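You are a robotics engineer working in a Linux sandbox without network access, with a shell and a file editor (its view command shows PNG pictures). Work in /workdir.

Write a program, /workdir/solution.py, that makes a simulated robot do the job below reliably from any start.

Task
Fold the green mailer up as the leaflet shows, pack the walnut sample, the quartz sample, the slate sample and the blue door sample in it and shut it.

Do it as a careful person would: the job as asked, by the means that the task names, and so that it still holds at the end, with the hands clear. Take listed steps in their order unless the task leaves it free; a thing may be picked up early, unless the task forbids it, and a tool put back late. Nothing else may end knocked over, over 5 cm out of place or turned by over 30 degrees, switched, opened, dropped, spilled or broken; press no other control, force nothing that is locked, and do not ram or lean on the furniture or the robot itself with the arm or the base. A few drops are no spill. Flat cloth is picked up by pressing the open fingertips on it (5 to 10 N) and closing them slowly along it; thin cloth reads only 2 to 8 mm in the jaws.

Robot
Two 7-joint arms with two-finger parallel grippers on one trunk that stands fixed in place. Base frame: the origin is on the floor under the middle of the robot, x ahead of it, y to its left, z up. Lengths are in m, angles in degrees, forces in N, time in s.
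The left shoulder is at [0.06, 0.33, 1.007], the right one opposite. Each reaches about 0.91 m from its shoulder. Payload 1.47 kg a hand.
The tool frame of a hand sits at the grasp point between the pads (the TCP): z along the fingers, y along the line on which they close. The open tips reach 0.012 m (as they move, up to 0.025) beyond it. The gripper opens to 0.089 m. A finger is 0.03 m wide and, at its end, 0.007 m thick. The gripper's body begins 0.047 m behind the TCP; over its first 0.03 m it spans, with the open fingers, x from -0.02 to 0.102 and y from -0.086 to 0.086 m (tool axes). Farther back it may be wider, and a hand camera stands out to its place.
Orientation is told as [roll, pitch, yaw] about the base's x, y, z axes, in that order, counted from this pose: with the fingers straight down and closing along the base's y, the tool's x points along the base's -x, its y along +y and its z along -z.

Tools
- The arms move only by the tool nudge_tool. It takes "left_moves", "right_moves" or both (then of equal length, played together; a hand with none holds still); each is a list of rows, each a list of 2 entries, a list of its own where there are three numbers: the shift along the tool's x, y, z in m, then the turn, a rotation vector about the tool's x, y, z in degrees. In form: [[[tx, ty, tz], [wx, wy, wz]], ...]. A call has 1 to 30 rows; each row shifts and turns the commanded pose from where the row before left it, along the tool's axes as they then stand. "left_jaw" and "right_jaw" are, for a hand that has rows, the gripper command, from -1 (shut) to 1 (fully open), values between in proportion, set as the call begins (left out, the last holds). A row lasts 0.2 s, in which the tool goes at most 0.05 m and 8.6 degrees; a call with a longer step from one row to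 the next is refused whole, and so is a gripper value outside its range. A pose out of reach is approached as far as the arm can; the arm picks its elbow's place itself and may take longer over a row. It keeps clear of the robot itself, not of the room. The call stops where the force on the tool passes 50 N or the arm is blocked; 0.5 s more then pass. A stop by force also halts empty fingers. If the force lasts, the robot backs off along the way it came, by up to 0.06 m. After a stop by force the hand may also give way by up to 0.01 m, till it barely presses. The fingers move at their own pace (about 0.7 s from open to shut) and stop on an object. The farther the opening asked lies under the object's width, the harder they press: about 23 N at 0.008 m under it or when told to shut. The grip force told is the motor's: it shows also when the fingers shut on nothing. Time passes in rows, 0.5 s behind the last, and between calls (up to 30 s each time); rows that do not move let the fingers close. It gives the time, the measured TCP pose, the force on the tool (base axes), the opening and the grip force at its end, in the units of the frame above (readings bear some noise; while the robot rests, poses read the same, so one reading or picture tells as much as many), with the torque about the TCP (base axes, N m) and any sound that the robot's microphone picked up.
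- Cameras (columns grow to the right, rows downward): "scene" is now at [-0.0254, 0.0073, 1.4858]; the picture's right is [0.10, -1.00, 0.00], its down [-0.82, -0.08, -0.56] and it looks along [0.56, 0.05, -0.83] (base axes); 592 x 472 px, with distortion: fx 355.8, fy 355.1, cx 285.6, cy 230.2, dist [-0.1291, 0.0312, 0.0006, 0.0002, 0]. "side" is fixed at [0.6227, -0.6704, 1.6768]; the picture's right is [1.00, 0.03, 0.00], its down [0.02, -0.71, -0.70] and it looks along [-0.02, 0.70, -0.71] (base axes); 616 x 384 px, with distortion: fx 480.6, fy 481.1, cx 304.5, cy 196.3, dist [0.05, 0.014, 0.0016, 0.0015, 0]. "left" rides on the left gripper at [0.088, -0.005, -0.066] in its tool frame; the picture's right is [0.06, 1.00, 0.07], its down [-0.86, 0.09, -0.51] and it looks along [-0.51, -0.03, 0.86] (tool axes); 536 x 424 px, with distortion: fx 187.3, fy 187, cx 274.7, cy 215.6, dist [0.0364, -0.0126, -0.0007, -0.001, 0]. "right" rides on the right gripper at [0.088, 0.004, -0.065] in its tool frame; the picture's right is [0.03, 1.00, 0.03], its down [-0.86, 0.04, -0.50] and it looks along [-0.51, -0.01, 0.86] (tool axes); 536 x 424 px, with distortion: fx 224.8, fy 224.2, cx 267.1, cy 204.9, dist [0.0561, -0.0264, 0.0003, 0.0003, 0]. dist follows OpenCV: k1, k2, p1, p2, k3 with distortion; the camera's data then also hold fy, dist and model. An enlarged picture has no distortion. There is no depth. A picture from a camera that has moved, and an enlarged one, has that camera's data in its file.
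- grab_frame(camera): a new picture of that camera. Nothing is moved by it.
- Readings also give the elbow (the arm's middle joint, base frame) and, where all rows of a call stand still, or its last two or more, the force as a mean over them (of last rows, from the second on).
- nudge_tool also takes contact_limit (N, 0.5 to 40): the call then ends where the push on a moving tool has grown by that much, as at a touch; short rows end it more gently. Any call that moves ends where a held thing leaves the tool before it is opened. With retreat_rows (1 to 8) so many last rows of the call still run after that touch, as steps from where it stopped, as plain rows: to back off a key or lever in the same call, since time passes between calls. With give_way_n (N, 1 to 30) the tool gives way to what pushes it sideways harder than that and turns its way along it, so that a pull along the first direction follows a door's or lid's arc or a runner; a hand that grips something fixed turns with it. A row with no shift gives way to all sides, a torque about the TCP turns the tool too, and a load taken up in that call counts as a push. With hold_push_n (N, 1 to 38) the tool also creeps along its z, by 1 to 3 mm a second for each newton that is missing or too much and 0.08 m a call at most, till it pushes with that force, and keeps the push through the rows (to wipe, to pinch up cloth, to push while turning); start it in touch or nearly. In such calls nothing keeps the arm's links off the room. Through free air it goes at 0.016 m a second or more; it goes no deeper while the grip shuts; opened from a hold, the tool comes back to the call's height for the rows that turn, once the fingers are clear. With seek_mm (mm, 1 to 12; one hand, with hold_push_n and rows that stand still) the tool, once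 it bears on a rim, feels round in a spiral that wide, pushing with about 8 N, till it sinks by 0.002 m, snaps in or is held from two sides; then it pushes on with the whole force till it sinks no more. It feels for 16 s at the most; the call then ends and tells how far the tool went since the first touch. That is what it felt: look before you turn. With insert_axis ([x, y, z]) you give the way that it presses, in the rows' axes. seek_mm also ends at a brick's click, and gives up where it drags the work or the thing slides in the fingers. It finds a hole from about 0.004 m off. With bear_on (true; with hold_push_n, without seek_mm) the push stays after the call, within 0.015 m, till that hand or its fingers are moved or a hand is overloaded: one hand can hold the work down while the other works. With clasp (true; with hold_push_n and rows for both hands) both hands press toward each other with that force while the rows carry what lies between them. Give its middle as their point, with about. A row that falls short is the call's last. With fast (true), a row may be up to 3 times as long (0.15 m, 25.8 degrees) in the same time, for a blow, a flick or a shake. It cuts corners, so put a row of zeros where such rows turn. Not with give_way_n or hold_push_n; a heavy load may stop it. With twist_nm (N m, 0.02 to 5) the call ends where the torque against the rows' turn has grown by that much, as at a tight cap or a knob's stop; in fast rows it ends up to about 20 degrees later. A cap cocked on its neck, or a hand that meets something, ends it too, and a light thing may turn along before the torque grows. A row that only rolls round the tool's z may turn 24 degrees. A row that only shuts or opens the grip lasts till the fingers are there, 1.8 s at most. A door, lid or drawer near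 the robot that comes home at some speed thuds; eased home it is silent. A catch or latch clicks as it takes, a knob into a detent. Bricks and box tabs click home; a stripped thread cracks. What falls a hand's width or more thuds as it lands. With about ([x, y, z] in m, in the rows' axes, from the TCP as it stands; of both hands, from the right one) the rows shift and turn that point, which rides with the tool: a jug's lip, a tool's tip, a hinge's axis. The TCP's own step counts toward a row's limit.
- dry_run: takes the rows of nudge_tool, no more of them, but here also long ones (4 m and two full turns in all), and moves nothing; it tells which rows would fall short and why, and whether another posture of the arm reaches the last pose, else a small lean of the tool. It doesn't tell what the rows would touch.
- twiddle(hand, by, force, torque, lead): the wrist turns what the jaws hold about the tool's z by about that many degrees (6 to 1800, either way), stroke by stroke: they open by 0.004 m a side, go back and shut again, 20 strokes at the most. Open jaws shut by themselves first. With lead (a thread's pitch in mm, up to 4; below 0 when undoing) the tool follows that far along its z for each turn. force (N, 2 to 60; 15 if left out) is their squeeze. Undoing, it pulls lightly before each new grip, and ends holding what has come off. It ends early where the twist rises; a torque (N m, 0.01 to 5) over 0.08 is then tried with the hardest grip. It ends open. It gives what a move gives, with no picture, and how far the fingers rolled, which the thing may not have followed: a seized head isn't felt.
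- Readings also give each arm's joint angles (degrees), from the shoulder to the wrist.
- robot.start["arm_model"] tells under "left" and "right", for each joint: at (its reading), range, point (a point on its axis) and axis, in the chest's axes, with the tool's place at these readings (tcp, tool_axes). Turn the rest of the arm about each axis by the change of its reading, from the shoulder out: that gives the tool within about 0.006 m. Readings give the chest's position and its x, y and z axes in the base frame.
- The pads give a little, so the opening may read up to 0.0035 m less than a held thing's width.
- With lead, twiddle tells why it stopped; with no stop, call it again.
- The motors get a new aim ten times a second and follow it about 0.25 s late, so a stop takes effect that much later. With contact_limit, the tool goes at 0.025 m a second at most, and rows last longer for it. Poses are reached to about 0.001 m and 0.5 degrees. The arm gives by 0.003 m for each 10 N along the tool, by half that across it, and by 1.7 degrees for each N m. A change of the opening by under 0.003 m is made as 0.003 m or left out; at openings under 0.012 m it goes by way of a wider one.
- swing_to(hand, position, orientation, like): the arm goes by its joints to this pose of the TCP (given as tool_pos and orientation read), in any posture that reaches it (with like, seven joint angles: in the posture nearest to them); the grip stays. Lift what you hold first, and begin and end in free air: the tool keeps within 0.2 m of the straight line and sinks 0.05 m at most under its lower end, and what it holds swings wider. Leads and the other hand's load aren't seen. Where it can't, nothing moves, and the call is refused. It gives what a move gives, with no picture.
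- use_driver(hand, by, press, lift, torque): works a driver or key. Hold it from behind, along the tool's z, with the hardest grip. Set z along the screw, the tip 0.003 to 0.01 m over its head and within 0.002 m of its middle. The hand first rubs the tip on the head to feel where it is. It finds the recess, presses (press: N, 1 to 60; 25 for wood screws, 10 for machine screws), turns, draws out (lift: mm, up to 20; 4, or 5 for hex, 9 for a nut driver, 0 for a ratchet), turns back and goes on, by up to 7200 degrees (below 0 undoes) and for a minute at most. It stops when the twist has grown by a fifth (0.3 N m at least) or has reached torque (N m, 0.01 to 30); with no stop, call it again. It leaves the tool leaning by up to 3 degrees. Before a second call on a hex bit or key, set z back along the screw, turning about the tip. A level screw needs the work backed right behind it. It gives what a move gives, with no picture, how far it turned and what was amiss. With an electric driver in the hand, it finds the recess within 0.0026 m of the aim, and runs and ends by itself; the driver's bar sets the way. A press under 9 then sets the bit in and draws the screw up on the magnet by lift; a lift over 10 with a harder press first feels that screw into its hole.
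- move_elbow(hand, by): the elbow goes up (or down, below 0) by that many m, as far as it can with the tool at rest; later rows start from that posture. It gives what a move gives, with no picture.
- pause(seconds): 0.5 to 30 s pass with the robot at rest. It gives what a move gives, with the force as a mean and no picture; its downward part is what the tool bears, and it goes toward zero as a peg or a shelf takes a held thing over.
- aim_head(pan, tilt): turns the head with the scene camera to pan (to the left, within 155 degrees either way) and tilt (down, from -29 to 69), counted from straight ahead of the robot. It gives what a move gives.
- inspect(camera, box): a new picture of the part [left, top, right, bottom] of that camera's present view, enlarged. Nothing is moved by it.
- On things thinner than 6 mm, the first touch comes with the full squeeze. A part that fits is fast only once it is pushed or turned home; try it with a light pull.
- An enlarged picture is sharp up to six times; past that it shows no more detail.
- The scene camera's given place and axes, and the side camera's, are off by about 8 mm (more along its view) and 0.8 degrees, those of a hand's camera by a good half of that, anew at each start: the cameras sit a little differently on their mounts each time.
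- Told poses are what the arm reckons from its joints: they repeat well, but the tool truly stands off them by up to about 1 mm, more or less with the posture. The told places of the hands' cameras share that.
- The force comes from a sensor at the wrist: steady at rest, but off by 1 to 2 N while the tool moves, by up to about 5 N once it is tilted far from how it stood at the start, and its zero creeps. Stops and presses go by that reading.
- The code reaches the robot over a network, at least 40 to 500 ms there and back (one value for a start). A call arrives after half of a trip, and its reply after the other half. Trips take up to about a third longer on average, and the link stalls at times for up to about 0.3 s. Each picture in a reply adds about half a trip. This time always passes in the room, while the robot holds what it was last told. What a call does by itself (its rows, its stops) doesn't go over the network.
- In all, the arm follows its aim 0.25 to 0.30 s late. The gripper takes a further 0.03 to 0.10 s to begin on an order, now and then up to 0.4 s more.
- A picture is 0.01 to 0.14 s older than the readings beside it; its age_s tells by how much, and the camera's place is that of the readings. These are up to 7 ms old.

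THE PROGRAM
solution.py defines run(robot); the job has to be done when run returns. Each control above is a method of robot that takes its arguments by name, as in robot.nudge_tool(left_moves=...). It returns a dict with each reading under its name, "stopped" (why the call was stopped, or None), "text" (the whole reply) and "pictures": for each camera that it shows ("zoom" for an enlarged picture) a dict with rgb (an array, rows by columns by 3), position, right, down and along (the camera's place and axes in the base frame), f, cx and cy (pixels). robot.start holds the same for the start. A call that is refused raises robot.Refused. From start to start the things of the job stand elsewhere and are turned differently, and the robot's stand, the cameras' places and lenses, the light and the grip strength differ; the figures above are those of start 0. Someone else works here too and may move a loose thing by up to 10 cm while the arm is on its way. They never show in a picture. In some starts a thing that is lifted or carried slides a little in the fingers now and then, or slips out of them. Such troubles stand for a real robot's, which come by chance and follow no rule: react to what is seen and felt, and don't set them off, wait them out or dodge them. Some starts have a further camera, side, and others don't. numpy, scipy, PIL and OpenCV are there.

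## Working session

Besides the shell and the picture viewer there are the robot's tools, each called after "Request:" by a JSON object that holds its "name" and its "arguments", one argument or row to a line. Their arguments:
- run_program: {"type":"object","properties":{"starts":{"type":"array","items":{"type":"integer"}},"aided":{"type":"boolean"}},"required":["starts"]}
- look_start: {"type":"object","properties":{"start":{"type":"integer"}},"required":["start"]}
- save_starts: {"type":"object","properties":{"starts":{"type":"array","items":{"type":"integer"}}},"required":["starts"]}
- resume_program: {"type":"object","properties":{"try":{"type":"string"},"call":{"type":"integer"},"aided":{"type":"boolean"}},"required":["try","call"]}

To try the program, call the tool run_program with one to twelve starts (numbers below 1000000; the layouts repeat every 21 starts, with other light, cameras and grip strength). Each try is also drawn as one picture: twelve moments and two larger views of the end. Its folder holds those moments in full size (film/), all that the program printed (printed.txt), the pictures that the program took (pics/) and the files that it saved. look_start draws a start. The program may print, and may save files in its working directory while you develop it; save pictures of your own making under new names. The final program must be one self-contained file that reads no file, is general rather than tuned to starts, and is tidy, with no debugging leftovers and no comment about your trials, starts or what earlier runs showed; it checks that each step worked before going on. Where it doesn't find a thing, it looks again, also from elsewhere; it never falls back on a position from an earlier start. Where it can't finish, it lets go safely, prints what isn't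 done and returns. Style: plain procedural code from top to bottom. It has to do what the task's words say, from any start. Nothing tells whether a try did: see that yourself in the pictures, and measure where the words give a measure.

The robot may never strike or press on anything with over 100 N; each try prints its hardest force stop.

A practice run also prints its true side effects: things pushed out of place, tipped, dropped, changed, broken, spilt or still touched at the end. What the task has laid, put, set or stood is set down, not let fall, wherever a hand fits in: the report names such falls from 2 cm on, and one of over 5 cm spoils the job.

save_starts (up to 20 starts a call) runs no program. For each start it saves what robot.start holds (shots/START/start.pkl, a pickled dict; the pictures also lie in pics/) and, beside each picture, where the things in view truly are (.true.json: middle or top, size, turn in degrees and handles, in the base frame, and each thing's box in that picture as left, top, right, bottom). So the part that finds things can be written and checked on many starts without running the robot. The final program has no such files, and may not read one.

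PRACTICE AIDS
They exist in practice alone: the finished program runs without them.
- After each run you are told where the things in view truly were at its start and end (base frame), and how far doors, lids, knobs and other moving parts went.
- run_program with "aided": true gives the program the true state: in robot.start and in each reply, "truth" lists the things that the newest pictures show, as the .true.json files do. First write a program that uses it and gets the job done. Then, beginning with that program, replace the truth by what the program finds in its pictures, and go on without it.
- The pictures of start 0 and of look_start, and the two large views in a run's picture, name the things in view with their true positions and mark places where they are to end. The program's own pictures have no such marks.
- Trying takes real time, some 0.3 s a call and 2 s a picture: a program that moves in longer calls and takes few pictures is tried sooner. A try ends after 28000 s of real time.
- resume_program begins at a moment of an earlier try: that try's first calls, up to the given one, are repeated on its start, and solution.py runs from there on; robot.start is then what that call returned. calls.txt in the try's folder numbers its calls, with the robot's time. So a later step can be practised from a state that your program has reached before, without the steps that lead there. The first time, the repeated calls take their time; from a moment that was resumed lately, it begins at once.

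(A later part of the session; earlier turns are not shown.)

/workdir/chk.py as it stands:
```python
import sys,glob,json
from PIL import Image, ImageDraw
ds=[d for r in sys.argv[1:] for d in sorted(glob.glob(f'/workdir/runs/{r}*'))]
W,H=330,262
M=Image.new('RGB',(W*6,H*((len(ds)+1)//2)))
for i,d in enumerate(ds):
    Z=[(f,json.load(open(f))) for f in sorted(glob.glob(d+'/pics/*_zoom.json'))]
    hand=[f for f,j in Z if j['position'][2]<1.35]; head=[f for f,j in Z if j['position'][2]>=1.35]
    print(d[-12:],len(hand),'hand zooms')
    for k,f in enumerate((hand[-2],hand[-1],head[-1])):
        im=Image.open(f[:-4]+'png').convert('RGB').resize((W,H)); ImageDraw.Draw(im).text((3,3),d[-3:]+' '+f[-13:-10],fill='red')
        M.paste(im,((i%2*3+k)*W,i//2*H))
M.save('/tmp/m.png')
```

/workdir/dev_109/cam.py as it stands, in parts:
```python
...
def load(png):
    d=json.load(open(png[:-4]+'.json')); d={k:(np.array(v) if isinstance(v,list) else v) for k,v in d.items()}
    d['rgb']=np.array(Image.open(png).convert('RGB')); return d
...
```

View /tmp/m.png

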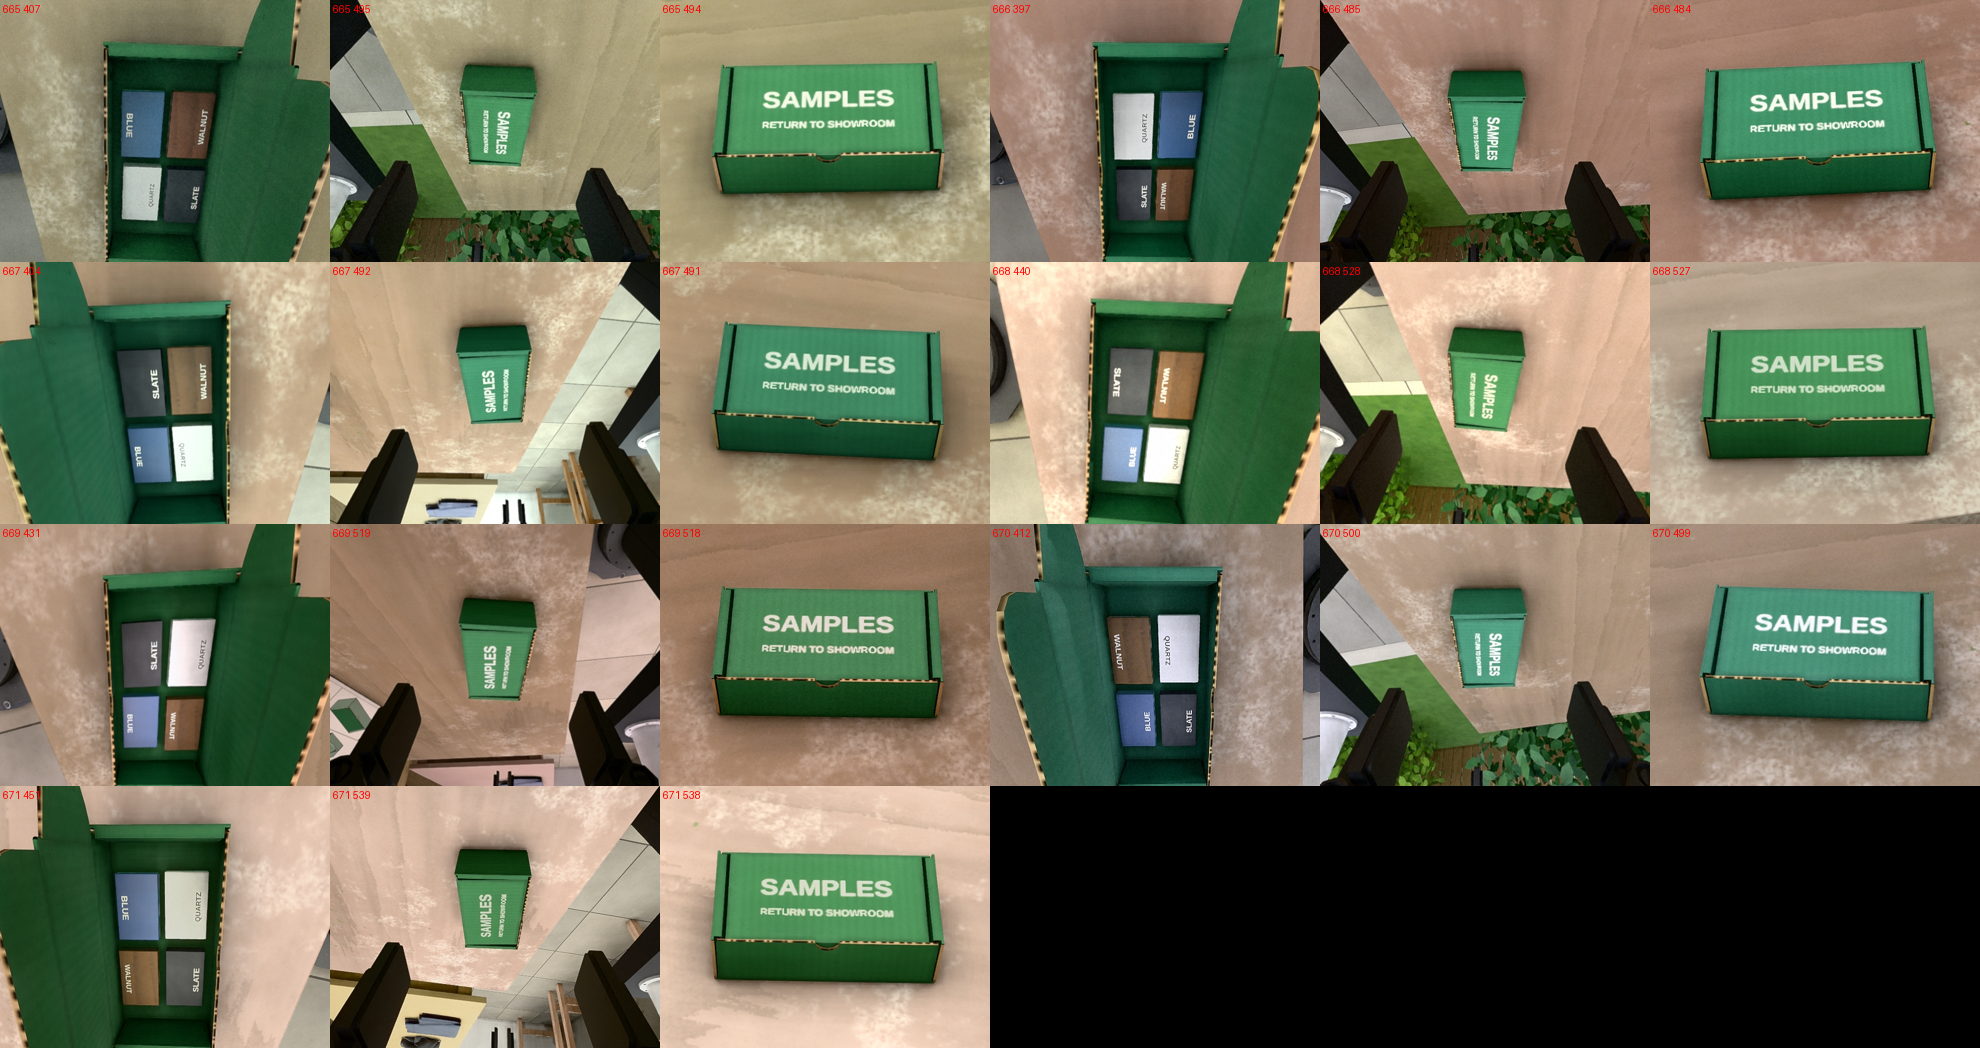

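Request:
{"name": "run_program", "arguments": {
  "starts": [672,673,674,675,676,677,678]
}}

```text
start 672: the program ran to its end; ended at 1103 s after 491 calls; force stops 0; side effects: none; picture: runs/110_start672/film.png
truly, at the start (base frame, m): green mailer middle [0.51, 0.157, 0.749], turned -84.0 degrees; walnut sample middle [0.625, 0.413, 0.756], turned -129.0 degrees; green mailer inside top [0.514, 0.157, 0.751], turned -84.0 degrees; quartz sample middle [0.732, -0.159, 0.756], turned -62.0 degrees; slate sample middle [0.794, -0.055, 0.756], turned 124.0 degrees; blue door sample middle [0.599, 0.499, 0.756], turned 50.0 degrees; green mailer right inner wall middle [0.529, -0.034, 0.749], turned to 0.0 degrees (shut 90.0, open 0.0); green mailer right wall top middle [0.526, -0.002, 0.749], turned to -0.0 degrees (shut 90.0, open 0.0); green mailer left front ear middle [0.42, 0.266, 0.749], turned to -0.0 degrees (shut 90.0, open 0.0); green mailer right outer wall middle [0.523, 0.03, 0.749], turned to -0.0 degrees (shut 90.0, open 0.0); green mailer right front ear middle [0.443, 0.032, 0.749], turned to -0.0 degrees (shut 90.0, open 0.0); green mailer left wall top middle [0.494, 0.316, 0.749], turned to -0.0 degrees (shut 90.0, open 0.0); green mailer left outer wall middle [0.497, 0.284, 0.749], turned to -0.0 degrees (shut 90.0, open 0.0); green mailer left inner wall middle [0.491, 0.347, 0.749], turned to 0.0 degrees (shut 90.0, open 0.0); green mailer right back ear middle [0.6, 0.048, 0.749], turned to 0.0 degrees (shut 90.0, open 0.0); green mailer front wall middle [0.43, 0.149, 0.749], turned to -0.0 degrees (shut 90.0, open 0.0)
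truly, at the end (base frame, m): green mailer middle [0.577, 0.031, 0.749], turned -91.0 degrees; walnut sample middle [0.603, 0.065, 0.759], turned -91.0 degrees; green mailer inside top [0.581, 0.031, 0.751], turned -91.0 degrees; quartz sample middle [0.603, -0.007, 0.759], turned -90.0 degrees; slate sample middle [0.556, -0.004, 0.759], turned -91.0 degrees; blue door sample middle [0.557, 0.065, 0.759], turned -91.0 degrees
truly, parts that move: green mailer right inner wall turns from 90 (shut) to 0 (open) degrees: 0 at the start, 0 to 108.5 on the way, 85.3 at the end; green mailer right wall top turns from 90 (shut) to 0 (open) degrees: -0 at the start, -0 to 98.7 on the way, 94 at the end; green mailer left front ear turns from 90 (shut) to 0 (open) degrees: -0 at the start, -25 to 147.5 on the way, 89.4 at the end; green mailer right outer wall turns from 90 (shut) to 0 (open) degrees: -0 at the start, -0 to 90.5 on the way, 89.5 at the end; green mailer right front ear turns from 90 (shut) to 0 (open) degrees: -0 at the start, -25 to 146.2 on the way, 89.4 at the end; green mailer left wall top turns from 90 (shut) to 0 (open) degrees: -0 at the start, -0 to 99 on the way, 94 at the end; green mailer left outer wall turns from 90 (shut) to 0 (open) degrees: -0 at the start, -0 to 90.5 on the way, 89.5 at the end; green mailer left inner wall turns from 90 (shut) to 0 (open) degrees: 0 at the start, 0 to 108.8 on the way, 85.3 at the end
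A sample slipped out of the left hand, which stopped 88 mm over the table.
The mailer is folded, packed and shut.

start 673: the program ran to its end; ended at 1310 s after 496 calls; force stops 0; side effects: none; picture: runs/110_start673/film.png
truly, at the start (base frame, m): green mailer middle [0.645, 0.284, 0.736], turned 23.0 degrees; walnut sample middle [0.662, -0.016, 0.743], turned -150.0 degrees; green mailer inside top [0.644, 0.288, 0.738], turned 23.0 degrees; quartz sample middle [0.433, 0.505, 0.743], turned 84.0 degrees; slate sample middle [0.681, 0.618, 0.743], turned 174.0 degrees; blue door sample middle [0.773, -0.107, 0.743], turned 28.0 degrees; green mailer left lid wing middle [0.483, 0.389, 0.736], turned to 0.0 degrees (shut 90.0, open 0.0); green mailer tuck flap middle [0.553, 0.5, 0.736], turned to -0.0 degrees (shut 90.0, open 0.0); green mailer lid middle [0.583, 0.431, 0.736], turned to -0.0 degrees (shut 90.0, open 0.0); green mailer left back ear middle [0.506, 0.311, 0.736], turned to 0.0 degrees (shut 90.0, open 0.0); green mailer back wall middle [0.614, 0.359, 0.736], turned to -0.0 degrees (shut 90.0, open 0.0); green mailer left front ear middle [0.568, 0.166, 0.736], turned to -0.0 degrees (shut 90.0, open 0.0); green mailer right lid wing middle [0.682, 0.474, 0.736], turned to 0.0 degrees (shut 90.0, open 0.0); green mailer left outer wall middle [0.528, 0.234, 0.736], turned to -0.0 degrees (shut 90.0, open 0.0); green mailer left wall top middle [0.498, 0.222, 0.736], turned to -0.0 degrees (shut 90.0, open 0.0); green mailer left inner wall middle [0.469, 0.209, 0.736], turned to -0.0 degrees (shut 90.0, open 0.0)
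truly, at the end (base frame, m): green mailer middle [0.582, 0.046, 0.736], turned -88.0 degrees; walnut sample middle [0.608, 0.082, 0.746], turned 91.0 degrees; green mailer inside top [0.586, 0.046, 0.738], turned -88.0 degrees; quartz sample middle [0.563, 0.009, 0.746], turned -88.0 degrees; slate sample middle [0.562, 0.08, 0.746], turned -88.0 degrees; blue door sample middle [0.609, 0.009, 0.746], turned 92.0 degrees
truly, parts that move: green mailer left lid wing turns from 90 (shut) to 0 (open) degrees: 0 at the start, 0 to 150.4 on the way, 88.9 at the end; green mailer tuck flap turns from 90 (shut) to 0 (open) degrees: -0 at the start, -0.9 to 117.6 on the way, 88.1 at the end; green mailer lid turns from 90 (shut) to 0 (open) degrees: -0 at the start, -6.7 to 91.5 on the way, 91.5 at the end; green mailer left back ear turns from 90 (shut) to 0 (open) degrees: 0 at the start, -24.6 to 143.6 on the way, 89.5 at the end; green mailer back wall turns from 90 (shut) to 0 (open) degrees: -0 at the start, -0.1 to 146.9 on the way, 91.2 at the end; green mailer left front ear turns from 90 (shut) to 0 (open) degrees: -0 at the start, -25.9 to 146.6 on the way, 89.4 at the end; green mailer right lid wing turns from 90 (shut) to 0 (open) degrees: 0 at the start, 0 to 152 on the way, 89.8 at the end; green mailer left outer wall turns from 90 (shut) to 0 (open) degrees: -0 at the start, -0 to 90.5 on the way, 89.5 at the end
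The mailer is folded, packed and shut.

start 674: the program ran to its end; ended at 1033 s after 457 calls; force stops 1, the hardest at 50 N; side effects: none; picture: runs/110_start674/film.png
truly, at the start (base frame, m): green mailer middle [0.56, -0.015, 0.749], turned -8.0 degrees; walnut sample middle [0.838, -0.192, 0.756], turned 51.0 degrees; green mailer inside top [0.56, -0.011, 0.751], turned -8.0 degrees; quartz sample middle [0.595, 0.378, 0.756], turned 135.0 degrees; slate sample middle [0.56, -0.297, 0.756], turned 52.0 degrees; blue door sample middle [0.524, 0.455, 0.756], turned 29.0 degrees; green mailer left lid wing middle [0.475, 0.158, 0.749], turned to 0.0 degrees (shut 90.0, open 0.0); green mailer tuck flap middle [0.593, 0.217, 0.749], turned to -0.0 degrees (shut 90.0, open 0.0); green mailer lid middle [0.582, 0.143, 0.749], turned to -0.0 degrees (shut 90.0, open 0.0); green mailer left back ear middle [0.455, 0.08, 0.749], turned to 0.0 degrees (shut 90.0, open 0.0); green mailer left front ear middle [0.432, -0.077, 0.749], turned to -0.0 degrees (shut 90.0, open 0.0); green mailer front wall middle [0.548, -0.094, 0.749], turned to 0.0 degrees (shut 90.0, open 0.0); green mailer back wall middle [0.571, 0.065, 0.749], turned to -0.0 degrees (shut 90.0, open 0.0); green mailer left outer wall middle [0.433, 0.003, 0.749], turned to -0.0 degrees (shut 90.0, open 0.0); green mailer left wall top middle [0.401, 0.008, 0.749], turned to -0.0 degrees (shut 90.0, open 0.0); green mailer left inner wall middle [0.37, 0.012, 0.749], turned to -0.0 degrees (shut 90.0, open 0.0)
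truly, at the end (base frame, m): green mailer middle [0.533, 0.015, 0.749], turned -90.0 degrees; walnut sample middle [0.561, -0.023, 0.759], turned 90.0 degrees; green mailer inside top [0.537, 0.015, 0.751], turned -90.0 degrees; quartz sample middle [0.515, -0.02, 0.759], turned -90.0 degrees; slate sample middle [0.562, 0.05, 0.759], turned -90.0 degrees; blue door sample middle [0.514, 0.05, 0.759], turned -90.0 degrees
truly, parts that move: green mailer left lid wing turns from 90 (shut) to 0 (open) degrees: 0 at the start, 0 to 151.7 on the way, 88.9 at the end; green mailer tuck flap turns from 90 (shut) to 0 (open) degrees: -0 at the start, -2.3 to 116.7 on the way, 88.2 at the end; green mailer lid turns from 90 (shut) to 0 (open) degrees: -0 at the start, -6.8 to 91.4 on the way, 91.4 at the end; green mailer left back ear turns from 90 (shut) to 0 (open) degrees: 0 at the start, -22.6 to 141.8 on the way, 89.5 at the end; green mailer left front ear turns from 90 (shut) to 0 (open) degrees: -0 at the start, -31.8 to 147.5 on the way, 89.4 at the end; green mailer front wall turns from 90 (shut) to 0 (open) degrees: 0 at the start, -2.5 to 147.9 on the way, 89.1 at the end; green mailer back wall turns from 90 (shut) to 0 (open) degrees: -0 at the start, -0.2 to 146.2 on the way, 91.3 at the end; green mailer left outer wall turns from 90 (shut) to 0 (open) degrees: -0 at the start, -0 to 90.5 on the way, 89.5 at the end
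The mailer is folded, packed and shut.

start 675: the program ran to its end; ended at 953 s after 428 calls; force stops 0; side effects: none; picture: runs/110_start675/film.png
truly, at the start (base frame, m): green mailer middle [0.6, -0.101, 0.738], turned -63.0 degrees; walnut sample middle [0.882, 0.095, 0.744], turned 22.0 degrees; green mailer inside top [0.604, -0.1, 0.739], turned -63.0 degrees; quartz sample middle [0.753, 0.177, 0.744], turned -92.0 degrees; slate sample middle [0.443, -0.364, 0.744], turned -12.0 degrees; blue door sample middle [0.452, -0.493, 0.744], turned 38.0 degrees; green mailer right front ear middle [0.583, -0.242, 0.738], turned to -0.0 degrees (shut 90.0, open 0.0); green mailer front wall middle [0.529, -0.138, 0.738], turned to 0.0 degrees (shut 90.0, open 0.0); green mailer right wall top middle [0.673, -0.244, 0.738], turned to -0.0 degrees (shut 90.0, open 0.0); green mailer right inner wall middle [0.687, -0.272, 0.738], turned to -0.0 degrees (shut 90.0, open 0.0); green mailer right outer wall middle [0.658, -0.215, 0.738], turned to -0.0 degrees (shut 90.0, open 0.0); green mailer right back ear middle [0.724, -0.17, 0.738], turned to 0.0 degrees (shut 90.0, open 0.0); green mailer left front ear middle [0.477, -0.033, 0.738], turned to -0.0 degrees (shut 90.0, open 0.0); green mailer back wall middle [0.672, -0.065, 0.738], turned to -0.0 degrees (shut 90.0, open 0.0)
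truly, at the end (base frame, m): green mailer middle [0.574, -0.044, 0.738], turned -91.0 degrees; walnut sample middle [0.554, -0.079, 0.747], turned -91.0 degrees; green mailer inside top [0.578, -0.044, 0.739], turned -91.0 degrees; quartz sample middle [0.6, -0.081, 0.747], turned -90.0 degrees; slate sample middle [0.602, -0.009, 0.747], turned 89.0 degrees; blue door sample middle [0.555, -0.009, 0.747], turned -91.0 degrees
truly, parts that move: green mailer right front ear turns from 90 (shut) to 0 (open) degrees: -0 at the start, -23.6 to 145.1 on the way, 89.4 at the end; green mailer front wall turns from 90 (shut) to 0 (open) degrees: 0 at the start, -2.4 to 144.9 on the way, 89.2 at the end; green mailer right wall top turns from 90 (shut) to 0 (open) degrees: -0 at the start, -0.2 to 96.1 on the way, 94 at the end; green mailer right inner wall turns from 90 (shut) to 0 (open) degrees: -0 at the start, -0.1 to 108.8 on the way, 85.3 at the end; green mailer right outer wall turns from 90 (shut) to 0 (open) degrees: -0 at the start, -0 to 91.1 on the way, 89.5 at the end; green mailer right back ear turns from 90 (shut) to 0 (open) degrees: 0 at the start, -22.8 to 142.7 on the way, 89.5 at the end; green mailer left front ear turns from 90 (shut) to 0 (open) degrees: -0 at the start, -23.6 to 147.2 on the way, 89.4 at the end; green mailer back wall turns from 90 (shut) to 0 (open) degrees: -0 at the start, -0.1 to 146.3 on the way, 91.2 at the end
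The mailer is folded, packed and shut.

start 676: the program ran to its end; ended at 977 s after 454 calls; force stops 0; side effects: none; picture: runs/110_start676/film.png
truly, at the start (base frame, m): green mailer middle [0.574, -0.293, 0.741], turned -85.0 degrees; walnut sample middle [0.714, -0.015, 0.747], turned -108.0 degrees; green mailer inside top [0.578, -0.293, 0.742], turned -85.0 degrees; quartz sample middle [0.609, -0.618, 0.747], turned 40.0 degrees; slate sample middle [0.538, 0.105, 0.747], turned 134.0 degrees; blue door sample middle [0.439, -0.491, 0.747], turned -40.0 degrees; green mailer right front ear middle [0.507, -0.418, 0.741], turned to -0.0 degrees (shut 90.0, open 0.0); green mailer right wall top middle [0.59, -0.453, 0.741], turned to -0.0 degrees (shut 90.0, open 0.0); green mailer right inner wall middle [0.593, -0.484, 0.741], turned to -0.0 degrees (shut 90.0, open 0.0); green mailer right outer wall middle [0.586, -0.42, 0.741], turned to -0.0 degrees (shut 90.0, open 0.0); green mailer front wall middle [0.495, -0.301, 0.741], turned to 0.0 degrees (shut 90.0, open 0.0); green mailer left inner wall middle [0.556, -0.103, 0.741], turned to -0.0 degrees (shut 90.0, open 0.0); green mailer left wall top middle [0.559, -0.134, 0.741], turned to -0.0 degrees (shut 90.0, open 0.0); green mailer right back ear middle [0.664, -0.403, 0.741], turned to 0.0 degrees (shut 90.0, open 0.0); green mailer left front ear middle [0.485, -0.184, 0.741], turned to -0.0 degrees (shut 90.0, open 0.0); green mailer left outer wall middle [0.562, -0.167, 0.741], turned to -0.0 degrees (shut 90.0, open 0.0)
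truly, at the end (base frame, m): green mailer middle [0.582, -0.052, 0.741], turned -92.0 degrees; walnut sample middle [0.61, -0.018, 0.75], turned -91.0 degrees; green mailer inside top [0.586, -0.052, 0.742], turned -92.0 degrees; quartz sample middle [0.563, -0.018, 0.75], turned -92.0 degrees; slate sample middle [0.607, -0.091, 0.75], turned 89.0 degrees; blue door sample middle [0.56, -0.088, 0.75], turned 88.0 degrees
truly, parts that move: green mailer right front ear turns from 90 (shut) to 0 (open) degrees: -0 at the start, -27.3 to 145.5 on the way, 89.4 at the end; green mailer right wall top turns from 90 (shut) to 0 (open) degrees: -0 at the start, -0 to 94 on the way, 93.9 at the end; green mailer right inner wall turns from 90 (shut) to 0 (open) degrees: -0 at the start, -0 to 109.1 on the way, 85.4 at the end; green mailer right outer wall turns from 90 (shut) to 0 (open) degrees: -0 at the start, -0.1 to 91.2 on the way, 89.5 at the end; green mailer front wall turns from 90 (shut) to 0 (open) degrees: 0 at the start, -2.8 to 146.2 on the way, 89.2 at the end; green mailer left inner wall turns from 90 (shut) to 0 (open) degrees: -0 at the start, -0 to 109 on the way, 85.3 at the end; green mailer left wall top turns from 90 (shut) to 0 (open) degrees: -0 at the start, -0 to 99.8 on the way, 94 at the end; green mailer right back ear turns from 90 (shut) to 0 (open) degrees: 0 at the start, -20.9 to 141.2 on the way, 89.5 at the end
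A sample slipped out of the left hand, which stopped 32 mm over the table.
The mailer is folded, packed and shut.

start 677: the program ran to its end; ended at 950 s after 425 calls; force stops 0; side effects: none; picture: runs/110_start677/film.png
truly, at the start (base frame, m): green mailer middle [0.598, 0.201, 0.745], turned -143.0 degrees; walnut sample middle [0.385, 0.305, 0.752], turned 106.0 degrees; green mailer inside top [0.6, 0.198, 0.747], turned -143.0 degrees; quartz sample middle [0.757, -0.251, 0.752], turned 136.0 degrees; slate sample middle [0.612, 0.496, 0.752], turned 42.0 degrees; blue door sample middle [0.562, -0.102, 0.752], turned 151.0 degrees; green mailer right front ear middle [0.457, 0.192, 0.745], turned to -0.0 degrees (shut 90.0, open 0.0); green mailer right inner wall middle [0.446, 0.084, 0.745], turned to -0.0 degrees (shut 90.0, open 0.0); green mailer right lid wing middle [0.609, 0.008, 0.745], turned to 0.0 degrees (shut 90.0, open 0.0); green mailer right back ear middle [0.553, 0.067, 0.745], turned to 0.0 degrees (shut 90.0, open 0.0); green mailer right wall top middle [0.471, 0.104, 0.745], turned to -0.0 degrees (shut 90.0, open 0.0); green mailer front wall middle [0.549, 0.265, 0.745], turned to 0.0 degrees (shut 90.0, open 0.0); green mailer right outer wall middle [0.497, 0.123, 0.745], turned to -0.0 degrees (shut 90.0, open 0.0); green mailer left front ear middle [0.643, 0.335, 0.745], turned to -0.0 degrees (shut 90.0, open 0.0); green mailer lid middle [0.695, 0.074, 0.745], turned to -0.0 degrees (shut 90.0, open 0.0); green mailer back wall middle [0.647, 0.137, 0.745], turned to -0.0 degrees (shut 90.0, open 0.0)
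truly, at the end (base frame, m): green mailer middle [0.518, 0.002, 0.745], turned -91.0 degrees; walnut sample middle [0.547, 0.036, 0.755], turned -92.0 degrees; green mailer inside top [0.522, 0.002, 0.747], turned -91.0 degrees; quartz sample middle [0.498, -0.035, 0.755], turned -91.0 degrees; slate sample middle [0.499, 0.036, 0.755], turned -91.0 degrees; blue door sample middle [0.545, -0.036, 0.755], turned -91.0 degrees
truly, parts that move: green mailer right front ear turns from 90 (shut) to 0 (open) degrees: -0 at the start, -27.9 to 144.5 on the way, 89.4 at the end; green mailer right inner wall turns from 90 (shut) to 0 (open) degrees: -0 at the start, -0 to 109.1 on the way, 85.3 at the end; green mailer right lid wing turns from 90 (shut) to 0 (open) degrees: 0 at the start, 0 to 153.3 on the way, 90 at the end; green mailer right back ear turns from 90 (shut) to 0 (open) degrees: 0 at the start, -23.8 to 143.1 on the way, 89.5 at the end; green mailer right wall top turns from 90 (shut) to 0 (open) degrees: -0 at the start, -0 to 94.1 on the way, 94 at the end; green mailer front wall turns from 90 (shut) to 0 (open) degrees: 0 at the start, -2.2 to 146.9 on the way, 89.2 at the end; green mailer right outer wall turns from 90 (shut) to 0 (open) degrees: -0 at the start, -0 to 90.5 on the way, 89.5 at the end; green mailer left front ear turns from 90 (shut) to 0 (open) degrees: -0 at the start, -27.9 to 147.4 on the way, 89.4 at the end
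The mailer is folded, packed and shut.

start 678: the program ran to its end; ended at 1181 s after 470 calls; force stops 0; side effects: none; picture: runs/110_start678/film.png
truly, at the start (base frame, m): green mailer middle [0.619, 0.135, 0.747], turned 63.0 degrees; walnut sample middle [0.56, -0.145, 0.754], turned -46.0 degrees; green mailer inside top [0.616, 0.137, 0.749], turned 63.0 degrees; quartz sample middle [0.676, 0.413, 0.754], turned -103.0 degrees; slate sample middle [0.717, -0.145, 0.754], turned 170.0 degrees; blue door sample middle [0.531, 0.485, 0.754], turned 95.0 degrees; green mailer left inner wall middle [0.532, -0.036, 0.747], turned to -0.0 degrees (shut 90.0, open 0.0); green mailer left wall top middle [0.547, -0.008, 0.747], turned to -0.0 degrees (shut 90.0, open 0.0); green mailer left outer wall middle [0.561, 0.021, 0.747], turned to -0.0 degrees (shut 90.0, open 0.0); green mailer left back ear middle [0.495, 0.066, 0.747], turned to 0.0 degrees (shut 90.0, open 0.0); green mailer left lid wing middle [0.428, 0.111, 0.747], turned to 0.0 degrees (shut 90.0, open 0.0); green mailer tuck flap middle [0.41, 0.241, 0.747], turned to -0.0 degrees (shut 90.0, open 0.0); green mailer left front ear middle [0.636, -0.006, 0.747], turned to -0.0 degrees (shut 90.0, open 0.0); green mailer right lid wing middle [0.526, 0.304, 0.747], turned to 0.0 degrees (shut 90.0, open 0.0); green mailer lid middle [0.477, 0.207, 0.747], turned to -0.0 degrees (shut 90.0, open 0.0); green mailer back wall middle [0.547, 0.171, 0.747], turned to -0.0 degrees (shut 90.0, open 0.0)
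truly, at the end (base frame, m): green mailer middle [0.58, 0.029, 0.747], turned -88.0 degrees; walnut sample middle [0.609, -0.006, 0.757], turned 93.0 degrees; green mailer inside top [0.584, 0.029, 0.749], turned -88.0 degrees; quartz sample middle [0.606, 0.065, 0.757], turned 92.0 degrees; slate sample middle [0.561, -0.009, 0.757], turned -87.0 degrees; blue door sample middle [0.559, 0.062, 0.757], turned -87.0 degrees
truly, parts that move: green mailer left inner wall turns from 90 (shut) to 0 (open) degrees: -0 at the start, -0 to 108.6 on the way, 85.3 at the end; green mailer left wall top turns from 90 (shut) to 0 (open) degrees: -0 at the start, -0 to 99.8 on the way, 94 at the end; green mailer left outer wall turns from 90 (shut) to 0 (open) degrees: -0 at the start, -0 to 90.5 on the way, 89.5 at the end; green mailer left back ear turns from 90 (shut) to 0 (open) degrees: 0 at the start, -23.8 to 144.8 on the way, 89.5 at the end; green mailer left lid wing turns from 90 (shut) to 0 (open) degrees: 0 at the start, 0 to 156.6 on the way, 92.3 at the end; green mailer tuck flap turns from 90 (shut) to 0 (open) degrees: -0 at the start, -0.9 to 117.5 on the way, 88.1 at the end; green mailer left front ear turns from 90 (shut) to 0 (open) degrees: -0 at the start, -27.9 to 146.5 on the way, 89.4 at the end; green mailer right lid wing turns from 90 (shut) to 0 (open) degrees: 0 at the start, 0 to 150.8 on the way, 88.9 at the end
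A sample slipped out of the left hand, which stopped 26 mm over the table.
The mailer is folded, packed and shut.
```

```bash
cd /workdir && python3 chk.py 110 && cmp solution.py final_109.py && echo same
```

```text
110_start672 24 hand zooms
110_start673 23 hand zooms
110_start674 22 hand zooms
110_start675 20 hand zooms
110_start676 21 hand zooms
110_start677 20 hand zooms
110_start678 22 hand zooms
same
```

View /tmp/m.png

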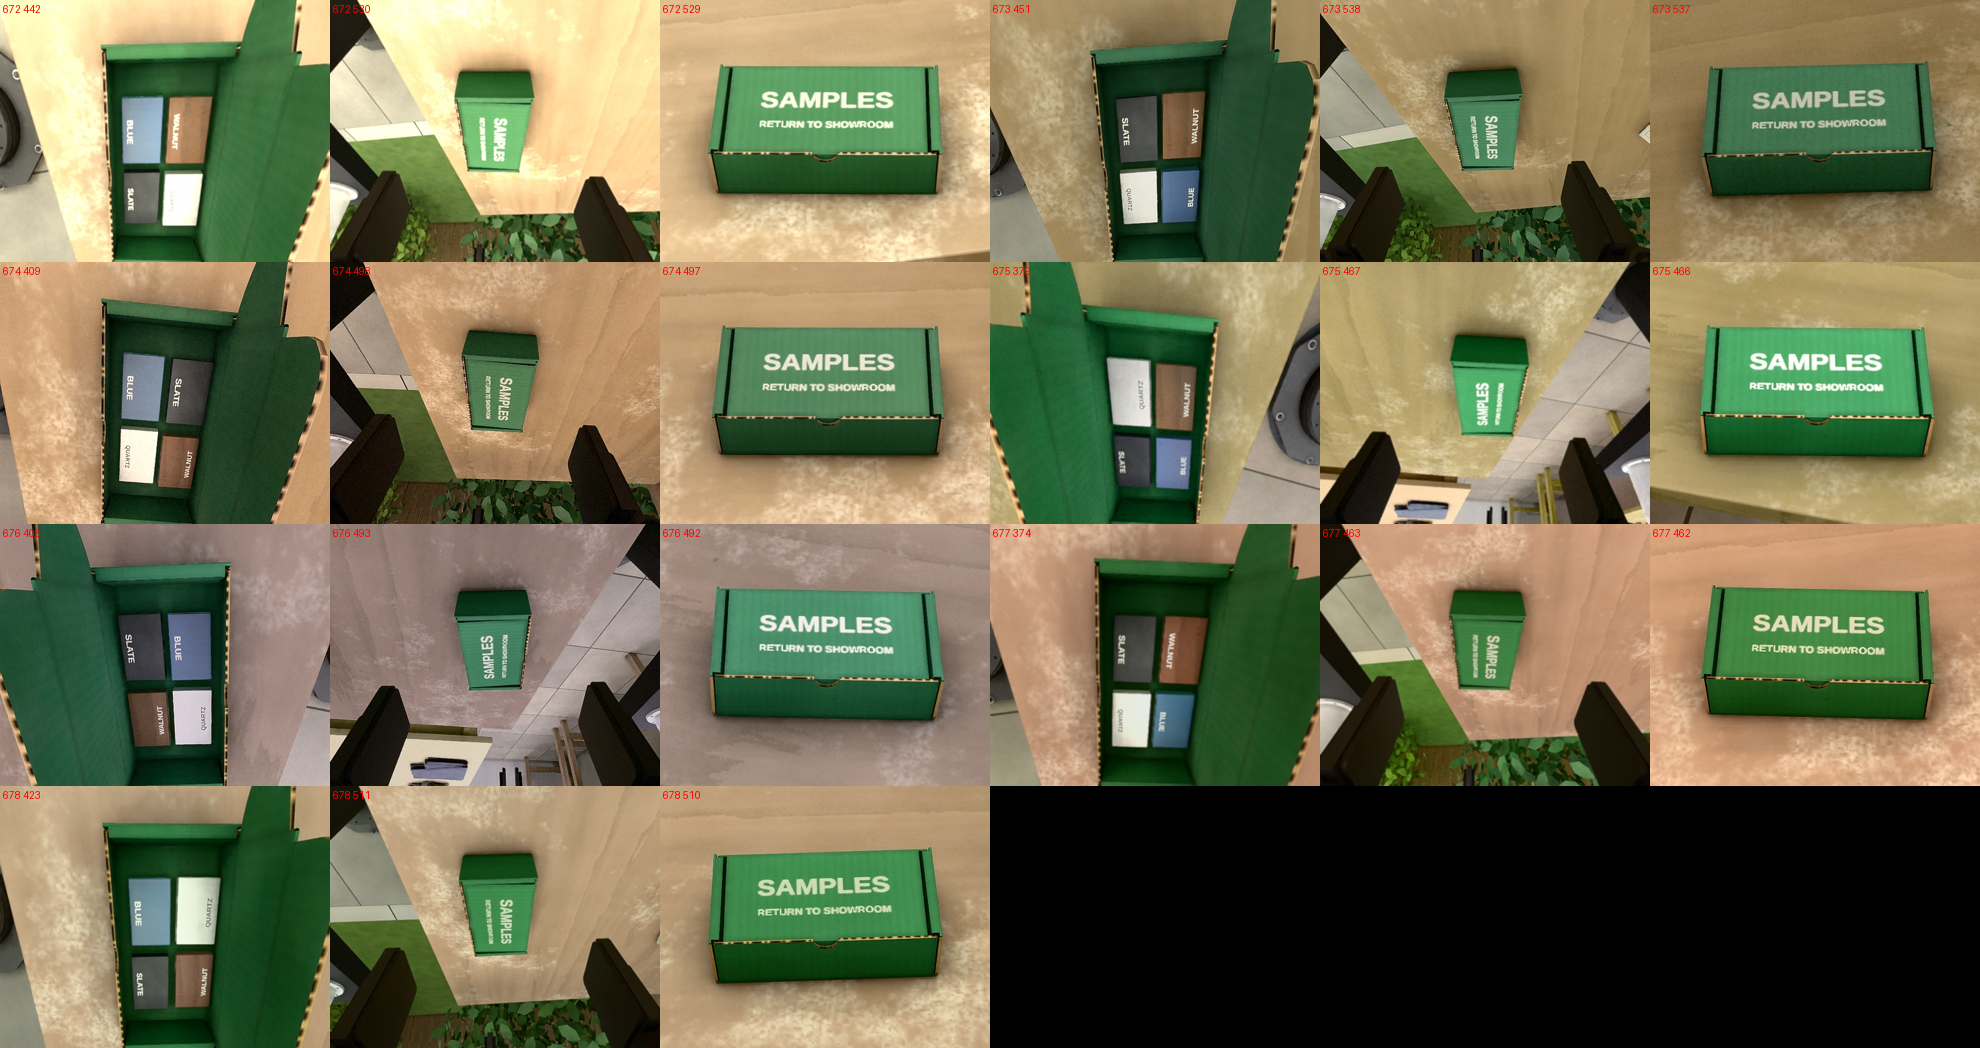

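```bash
cd /workdir && python3 - <<'E'
import glob,json,difflib
from PIL import Image, ImageDraw
d='runs/110_start672'
Z=[(f,json.load(open(f))) for f in sorted(glob.glob(d+'/pics/*_zoom.json'))]
hand=[f for f,j in Z if j['position'][2]<1.35][-13:-1]
n0=int(hand[0][-13:-10])
fs=sorted(hand+[f for f in glob.glob(d+'/pics/*_scene.json') if n0-8<=int(f.split('/')[-1][:3])<=int(hand[-1][-13:-10])])
W,H=330,262
M=Image.new('RGB',(W*6,H*((len(fs)+5)//6)))
for k,f in enumerate(fs):
    im=Image.open(f[:-4]+'png').convert('RGB').resize((W,H)); ImageDraw.Draw(im).text((3,3),f.split('/')[-1][:3],fill='red')
    M.paste(im,(k%6*W,k//6*H))
M.save('/tmp/m672.png')
for r in ('110_start674','110_start677'):
    L=[l.split() for l in open(f'runs/{r}/calls.txt')]
    print(r,[ ' '.join(l) for l in L if len(l)>4])
    t=0;out=[]
    for l in L:
        out.append(f"{l[0]}{l[3][0]}{float(l[1])-t:.1f}"); t=float(l[1])
    print(' '.join(out[:235]))
E
grep -n "def fold_front" -A 33 solution.py
```

```text
110_start674 []
1s4.3 2s4.4 3a1.2 4g0.2 5g0.2 6i1.0 7n4.8 8n3.7 9n1.5 10s2.1 11n5.0 12g0.2 13i0.2 14n3.5 15i0.2 16n3.5 17i0.2 18s2.7 19g0.1 20i1.1 21g2.1 22g2.8 23i3.8 24i1.2 25i1.1 26i1.2 27s4.2 28n1.6 29g0.2 30i0.2 31n7.1 32n1.7 33n1.1 34n1.8 35n1.9 36n1.1 37n1.3 38n1.2 39s3.1 40g0.2 41i3.3 42i1.2 43i1.3 44i1.2 45s4.1 46n1.2 47i0.2 48n6.9 49n1.7 50n1.3 51n2.3 52n1.7 53n1.1 54n1.3 55n1.3 56s3.1 57g0.1 58i3.4 59i1.2 60i1.2 61i1.2 62s3.8 63n1.0 64i0.2 65n3.1 66n1.7 67n1.3 68n2.2 69n1.9 70n1.1 71n1.3 72n1.4 73s2.6 74g0.2 75i3.3 76i1.2 77i1.1 78i1.2 79s4.5 80n2.1 81i0.1 82n3.1 83n1.7 84n1.3 85n2.2 86n1.9 87n1.3 88n1.3 89n1.4 90s2.9 91g0.2 92i3.4 93i1.2 94i1.2 95i1.3 96i1.2 97s3.3 98s2.9 99n1.7 100n1.5 101n11.0 102n5.1 103n1.4 104s2.2 105s2.5 106i0.2 107n5.4 108i0.1 109n3.6 110i0.1 111n3.6 112i0.1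 113s2.9 114n5.1 115i0.2 116n3.5 117i0.2 118n3.5 119i0.2 120s2.9 121g0.1 122i1.0 123s7.9 124n5.7 125n2.1 126n1.2 127n3.2 128n1.2 129n1.6 130n1.0 131n1.2 132n1.1 133n0.9 134n6.6 135n1.3 136n3.9 137n1.7 138n5.6 139s5.1 140i0.1 141n5.3 142n1.2 143n1.7 144n1.1 145n1.1 146n1.1 147n0.8 148n1.9 149n4.1 150n2.3 151n2.1 152n4.6 153n3.3 154n1.7 155n3.2 156i0.2 157n4.0 158n2.1 159n1.5 160n2.3 161n1.1 162n1.5 163n2.2 164n2.2 165i0.2 166n6.7 167n1.7 168n1.7 169n1.0 170n1.1 171n1.1 172n0.9 173n1.4 174n5.5 175n3.5 176n1.3 177n6.4 178n5.0 179n1.7 180n1.7 181n6.4 182i0.2 183n4.3 184n2.1 185n1.5 186n1.6 187n2.5 188n5.6 189n2.3 190n2.3 191n5.5 192n2.3 193n1.6 194g0.2 195n1.7 196n1.1 197n1.4 198n2.1 199n1.5 200i0.2 201s5.5 202n2.7 203n2.1 204n1.4 205n1.5 206n2.4 207n5.7 208n2.5 209n2.3 210n5.4 211n2.3 212n1.5 213g0.1 214n1.6 215n1.1 216n1.4 217n2.1 218n1.6 219i0.2 220n4.5 221n2.0 222n1.5 223n3.0 224n2.5 225n4.7 226n3.6 227n1.3 228n1.7 229n5.7 230n5.2 231n4.1 232n2.9 233n3.5 234n2.8 235n2.7
110_start677 []
1s4.3 2s4.5 3a1.1 4g0.1 5g0.1 6i0.8 7n4.1 8n3.7 9n1.6 10s2.7 11n5.9 12g0.0 13i0.2 14n3.4 15i0.1 16n3.5 17i0.0 18s2.3 19g0.1 20i0.8 21g1.9 22g2.6 23i3.6 24i1.1 25i1.1 26i1.1 27s3.3 28n1.0 29g0.1 30i0.1 31n7.2 32n1.6 33n1.2 34n3.2 35n1.8 36n1.0 37n1.3 38n1.3 39s2.7 40g0.1 41i3.1 42i1.1 43i1.2 44i1.1 45i1.1 46s4.4 47s2.2 48n2.5 49n1.4 50n9.6 51n1.3 52s2.3 53s2.0 54i0.0 55s3.4 56s2.4 57n1.6 58n1.4 59n8.8 60n1.4 61s2.9 62s2.0 63i0.1 64n5.3 65i0.0 66n3.5 67i0.1 68n3.5 69i0.0 70s2.8 71n5.0 72i0.1 73n3.4 74i0.1 75n3.5 76i0.0 77s2.9 78g0.0 79i0.9 80s7.8 81n5.6 82n2.1 83n2.0 84n3.0 85n1.3 86n1.4 87n1.0 88n1.0 89n1.1 90n0.8 91n6.6 92n1.3 93n4.6 94n1.6 95n5.7 96s4.8 97i0.1 98n6.6 99n1.3 100n1.5 101n1.0 102n1.0 103n1.0 104n0.9 105n3.6 106n3.8 107n2.3 108n2.0 109n4.6 110n3.4 111n1.6 112n3.1 113i0.0 114n4.1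 115n2.0 116n1.4 117n2.2 118n1.1 119n1.4 120n2.2 121n2.2 122i0.1 123n6.0 124n1.7 125n1.5 126n1.0 127n1.1 128n1.0 129n0.8 130n2.1 131n5.4 132n3.4 133n1.2 134n6.5 135n5.0 136n2.2 137n1.6 138n6.5 139i0.0 140n4.4 141n2.1 142n1.4 143n1.6 144n2.2 145n5.7 146n2.3 147n2.4 148n5.5 149n2.2 150n1.4 151g0.1 152n1.5 153n1.0 154n1.4 155n2.2 156n1.6 157i0.1 158n4.3 159n2.1 160n1.4 161n1.4 162n2.3 163n5.6 164n2.2 165n2.3 166n5.4 167n2.2 168n1.4 169g0.1 170n2.3 171n1.0 172n1.5 173n2.0 174n2.2 175i0.1 176n4.3 177n2.0 178n1.5 179n2.8 180n2.4 181n3.8 182n2.9 183n1.3 184n1.6 185n5.7 186n5.2 187n3.8 188n2.8 189n3.5 190n2.8 191n2.6 192n1.8 193g0.1 194n4.1 195n2.4 196g0.1 197n2.3 198n1.0 199n1.5 200n2.1 201n1.4 202i0.1 203n3.1 204n2.0 205n1.9 206n2.8 207n1.2 208n1.7 209n5.6 210n5.2 211n3.9 212n3.6 213n3.4 214n2.8 215n3.5 216n1.8 217g0.1 218n4.0 219n2.5 220g0.0 221n2.4 222n1.1 223n1.4 224n2.2 225n2.2 226i0.1 227s2.6 228s2.0 229g0.0 230i3.6 231i1.1 232i1.1 233i1.0 234s4.3 235n2.4
1166:def fold_front():
1167-    """Lifts the overhanging front wall from below and folds it far over, so that it springs back to upright."""
1168-    if front_stands():
1169-        return True
1170-    holder = near_hand()
1171-    hand, s = OTHER[holder], -SIDE[holder]
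1172-    skew = rot(UP, -25 * s)
1173-    presser, lifter = sided(holder, 25), sided(hand, 0, 20) @ skew
1174-
1175-    def below(angle, depth, gap):
1176-        edge = np.array([s * 30, -51.4 - 57 * cos(angle), 57 * sin(angle)])
1177-        return at(*(edge + lifter @ skew.T @ [0, s * (18 + gap), depth]), lifter)
1178-
1179-    def outside(angle):
1180-        axes = sided(hand, np.interp(angle, [90, 120], [0, 14]), np.interp(angle, [90, 130], [20, 10]))
1181-        return against("front", {"front": angle}, s * 30, -95.4, axes @ rot(UP, np.interp(angle, [90, 130], [-25 * s, 0])))
1182-
1183-    go({holder: [at(-s * 60, 0, 90, presser), at(s * 15, 16, 75, presser), at(s * 15, 16, 30, presser)],
1184-        hand: [at(s * 170, -140, 90, lifter), at(s * 30, -140, 60, lifter), below(0, -15, 12)]}, jaws=SHUT)
1185-    hold(holder, s * 15, 16, presser)
1186-    go({hand: [below(0, 36, 12), below(0, 36, 2)]}, step=12)
1187-    go({hand: [below(*key, -2) for key in ((0, 36), (5, 30), (12, 25), (20, 21), (30, 18), (45, 15), (60, 14), (75, 14))]}, step=8)
1188-    go({hand: [outside(a) for a in (90, 105, 120, 135)]}, step=10)
1189-    # From here on the ears bear on the side flaps and have to give way.
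1190-    go({hand: [outside(142), outside(150)]}, step=2)
1191-    go({hand: shifted(hand, [0, 0, -4])}, step=2, wait=18)
1192-    go({hand: [outside(a) for a in (135, 110, 90, 70)] + [at(s * 30, -95, 90, lifter)]}, step=15)
1193-    let_go(holder)
1194-    go({holder: [at(-s * 10, 0, 90, presser), aside(holder)], hand: [at(s * 120, -95, 110, lifter), aside(hand)]})
1195-    G["folds"]["front"] = 84
1196-    locate("front", "back")
1197-    return front_stands()
1198-
1199-
```

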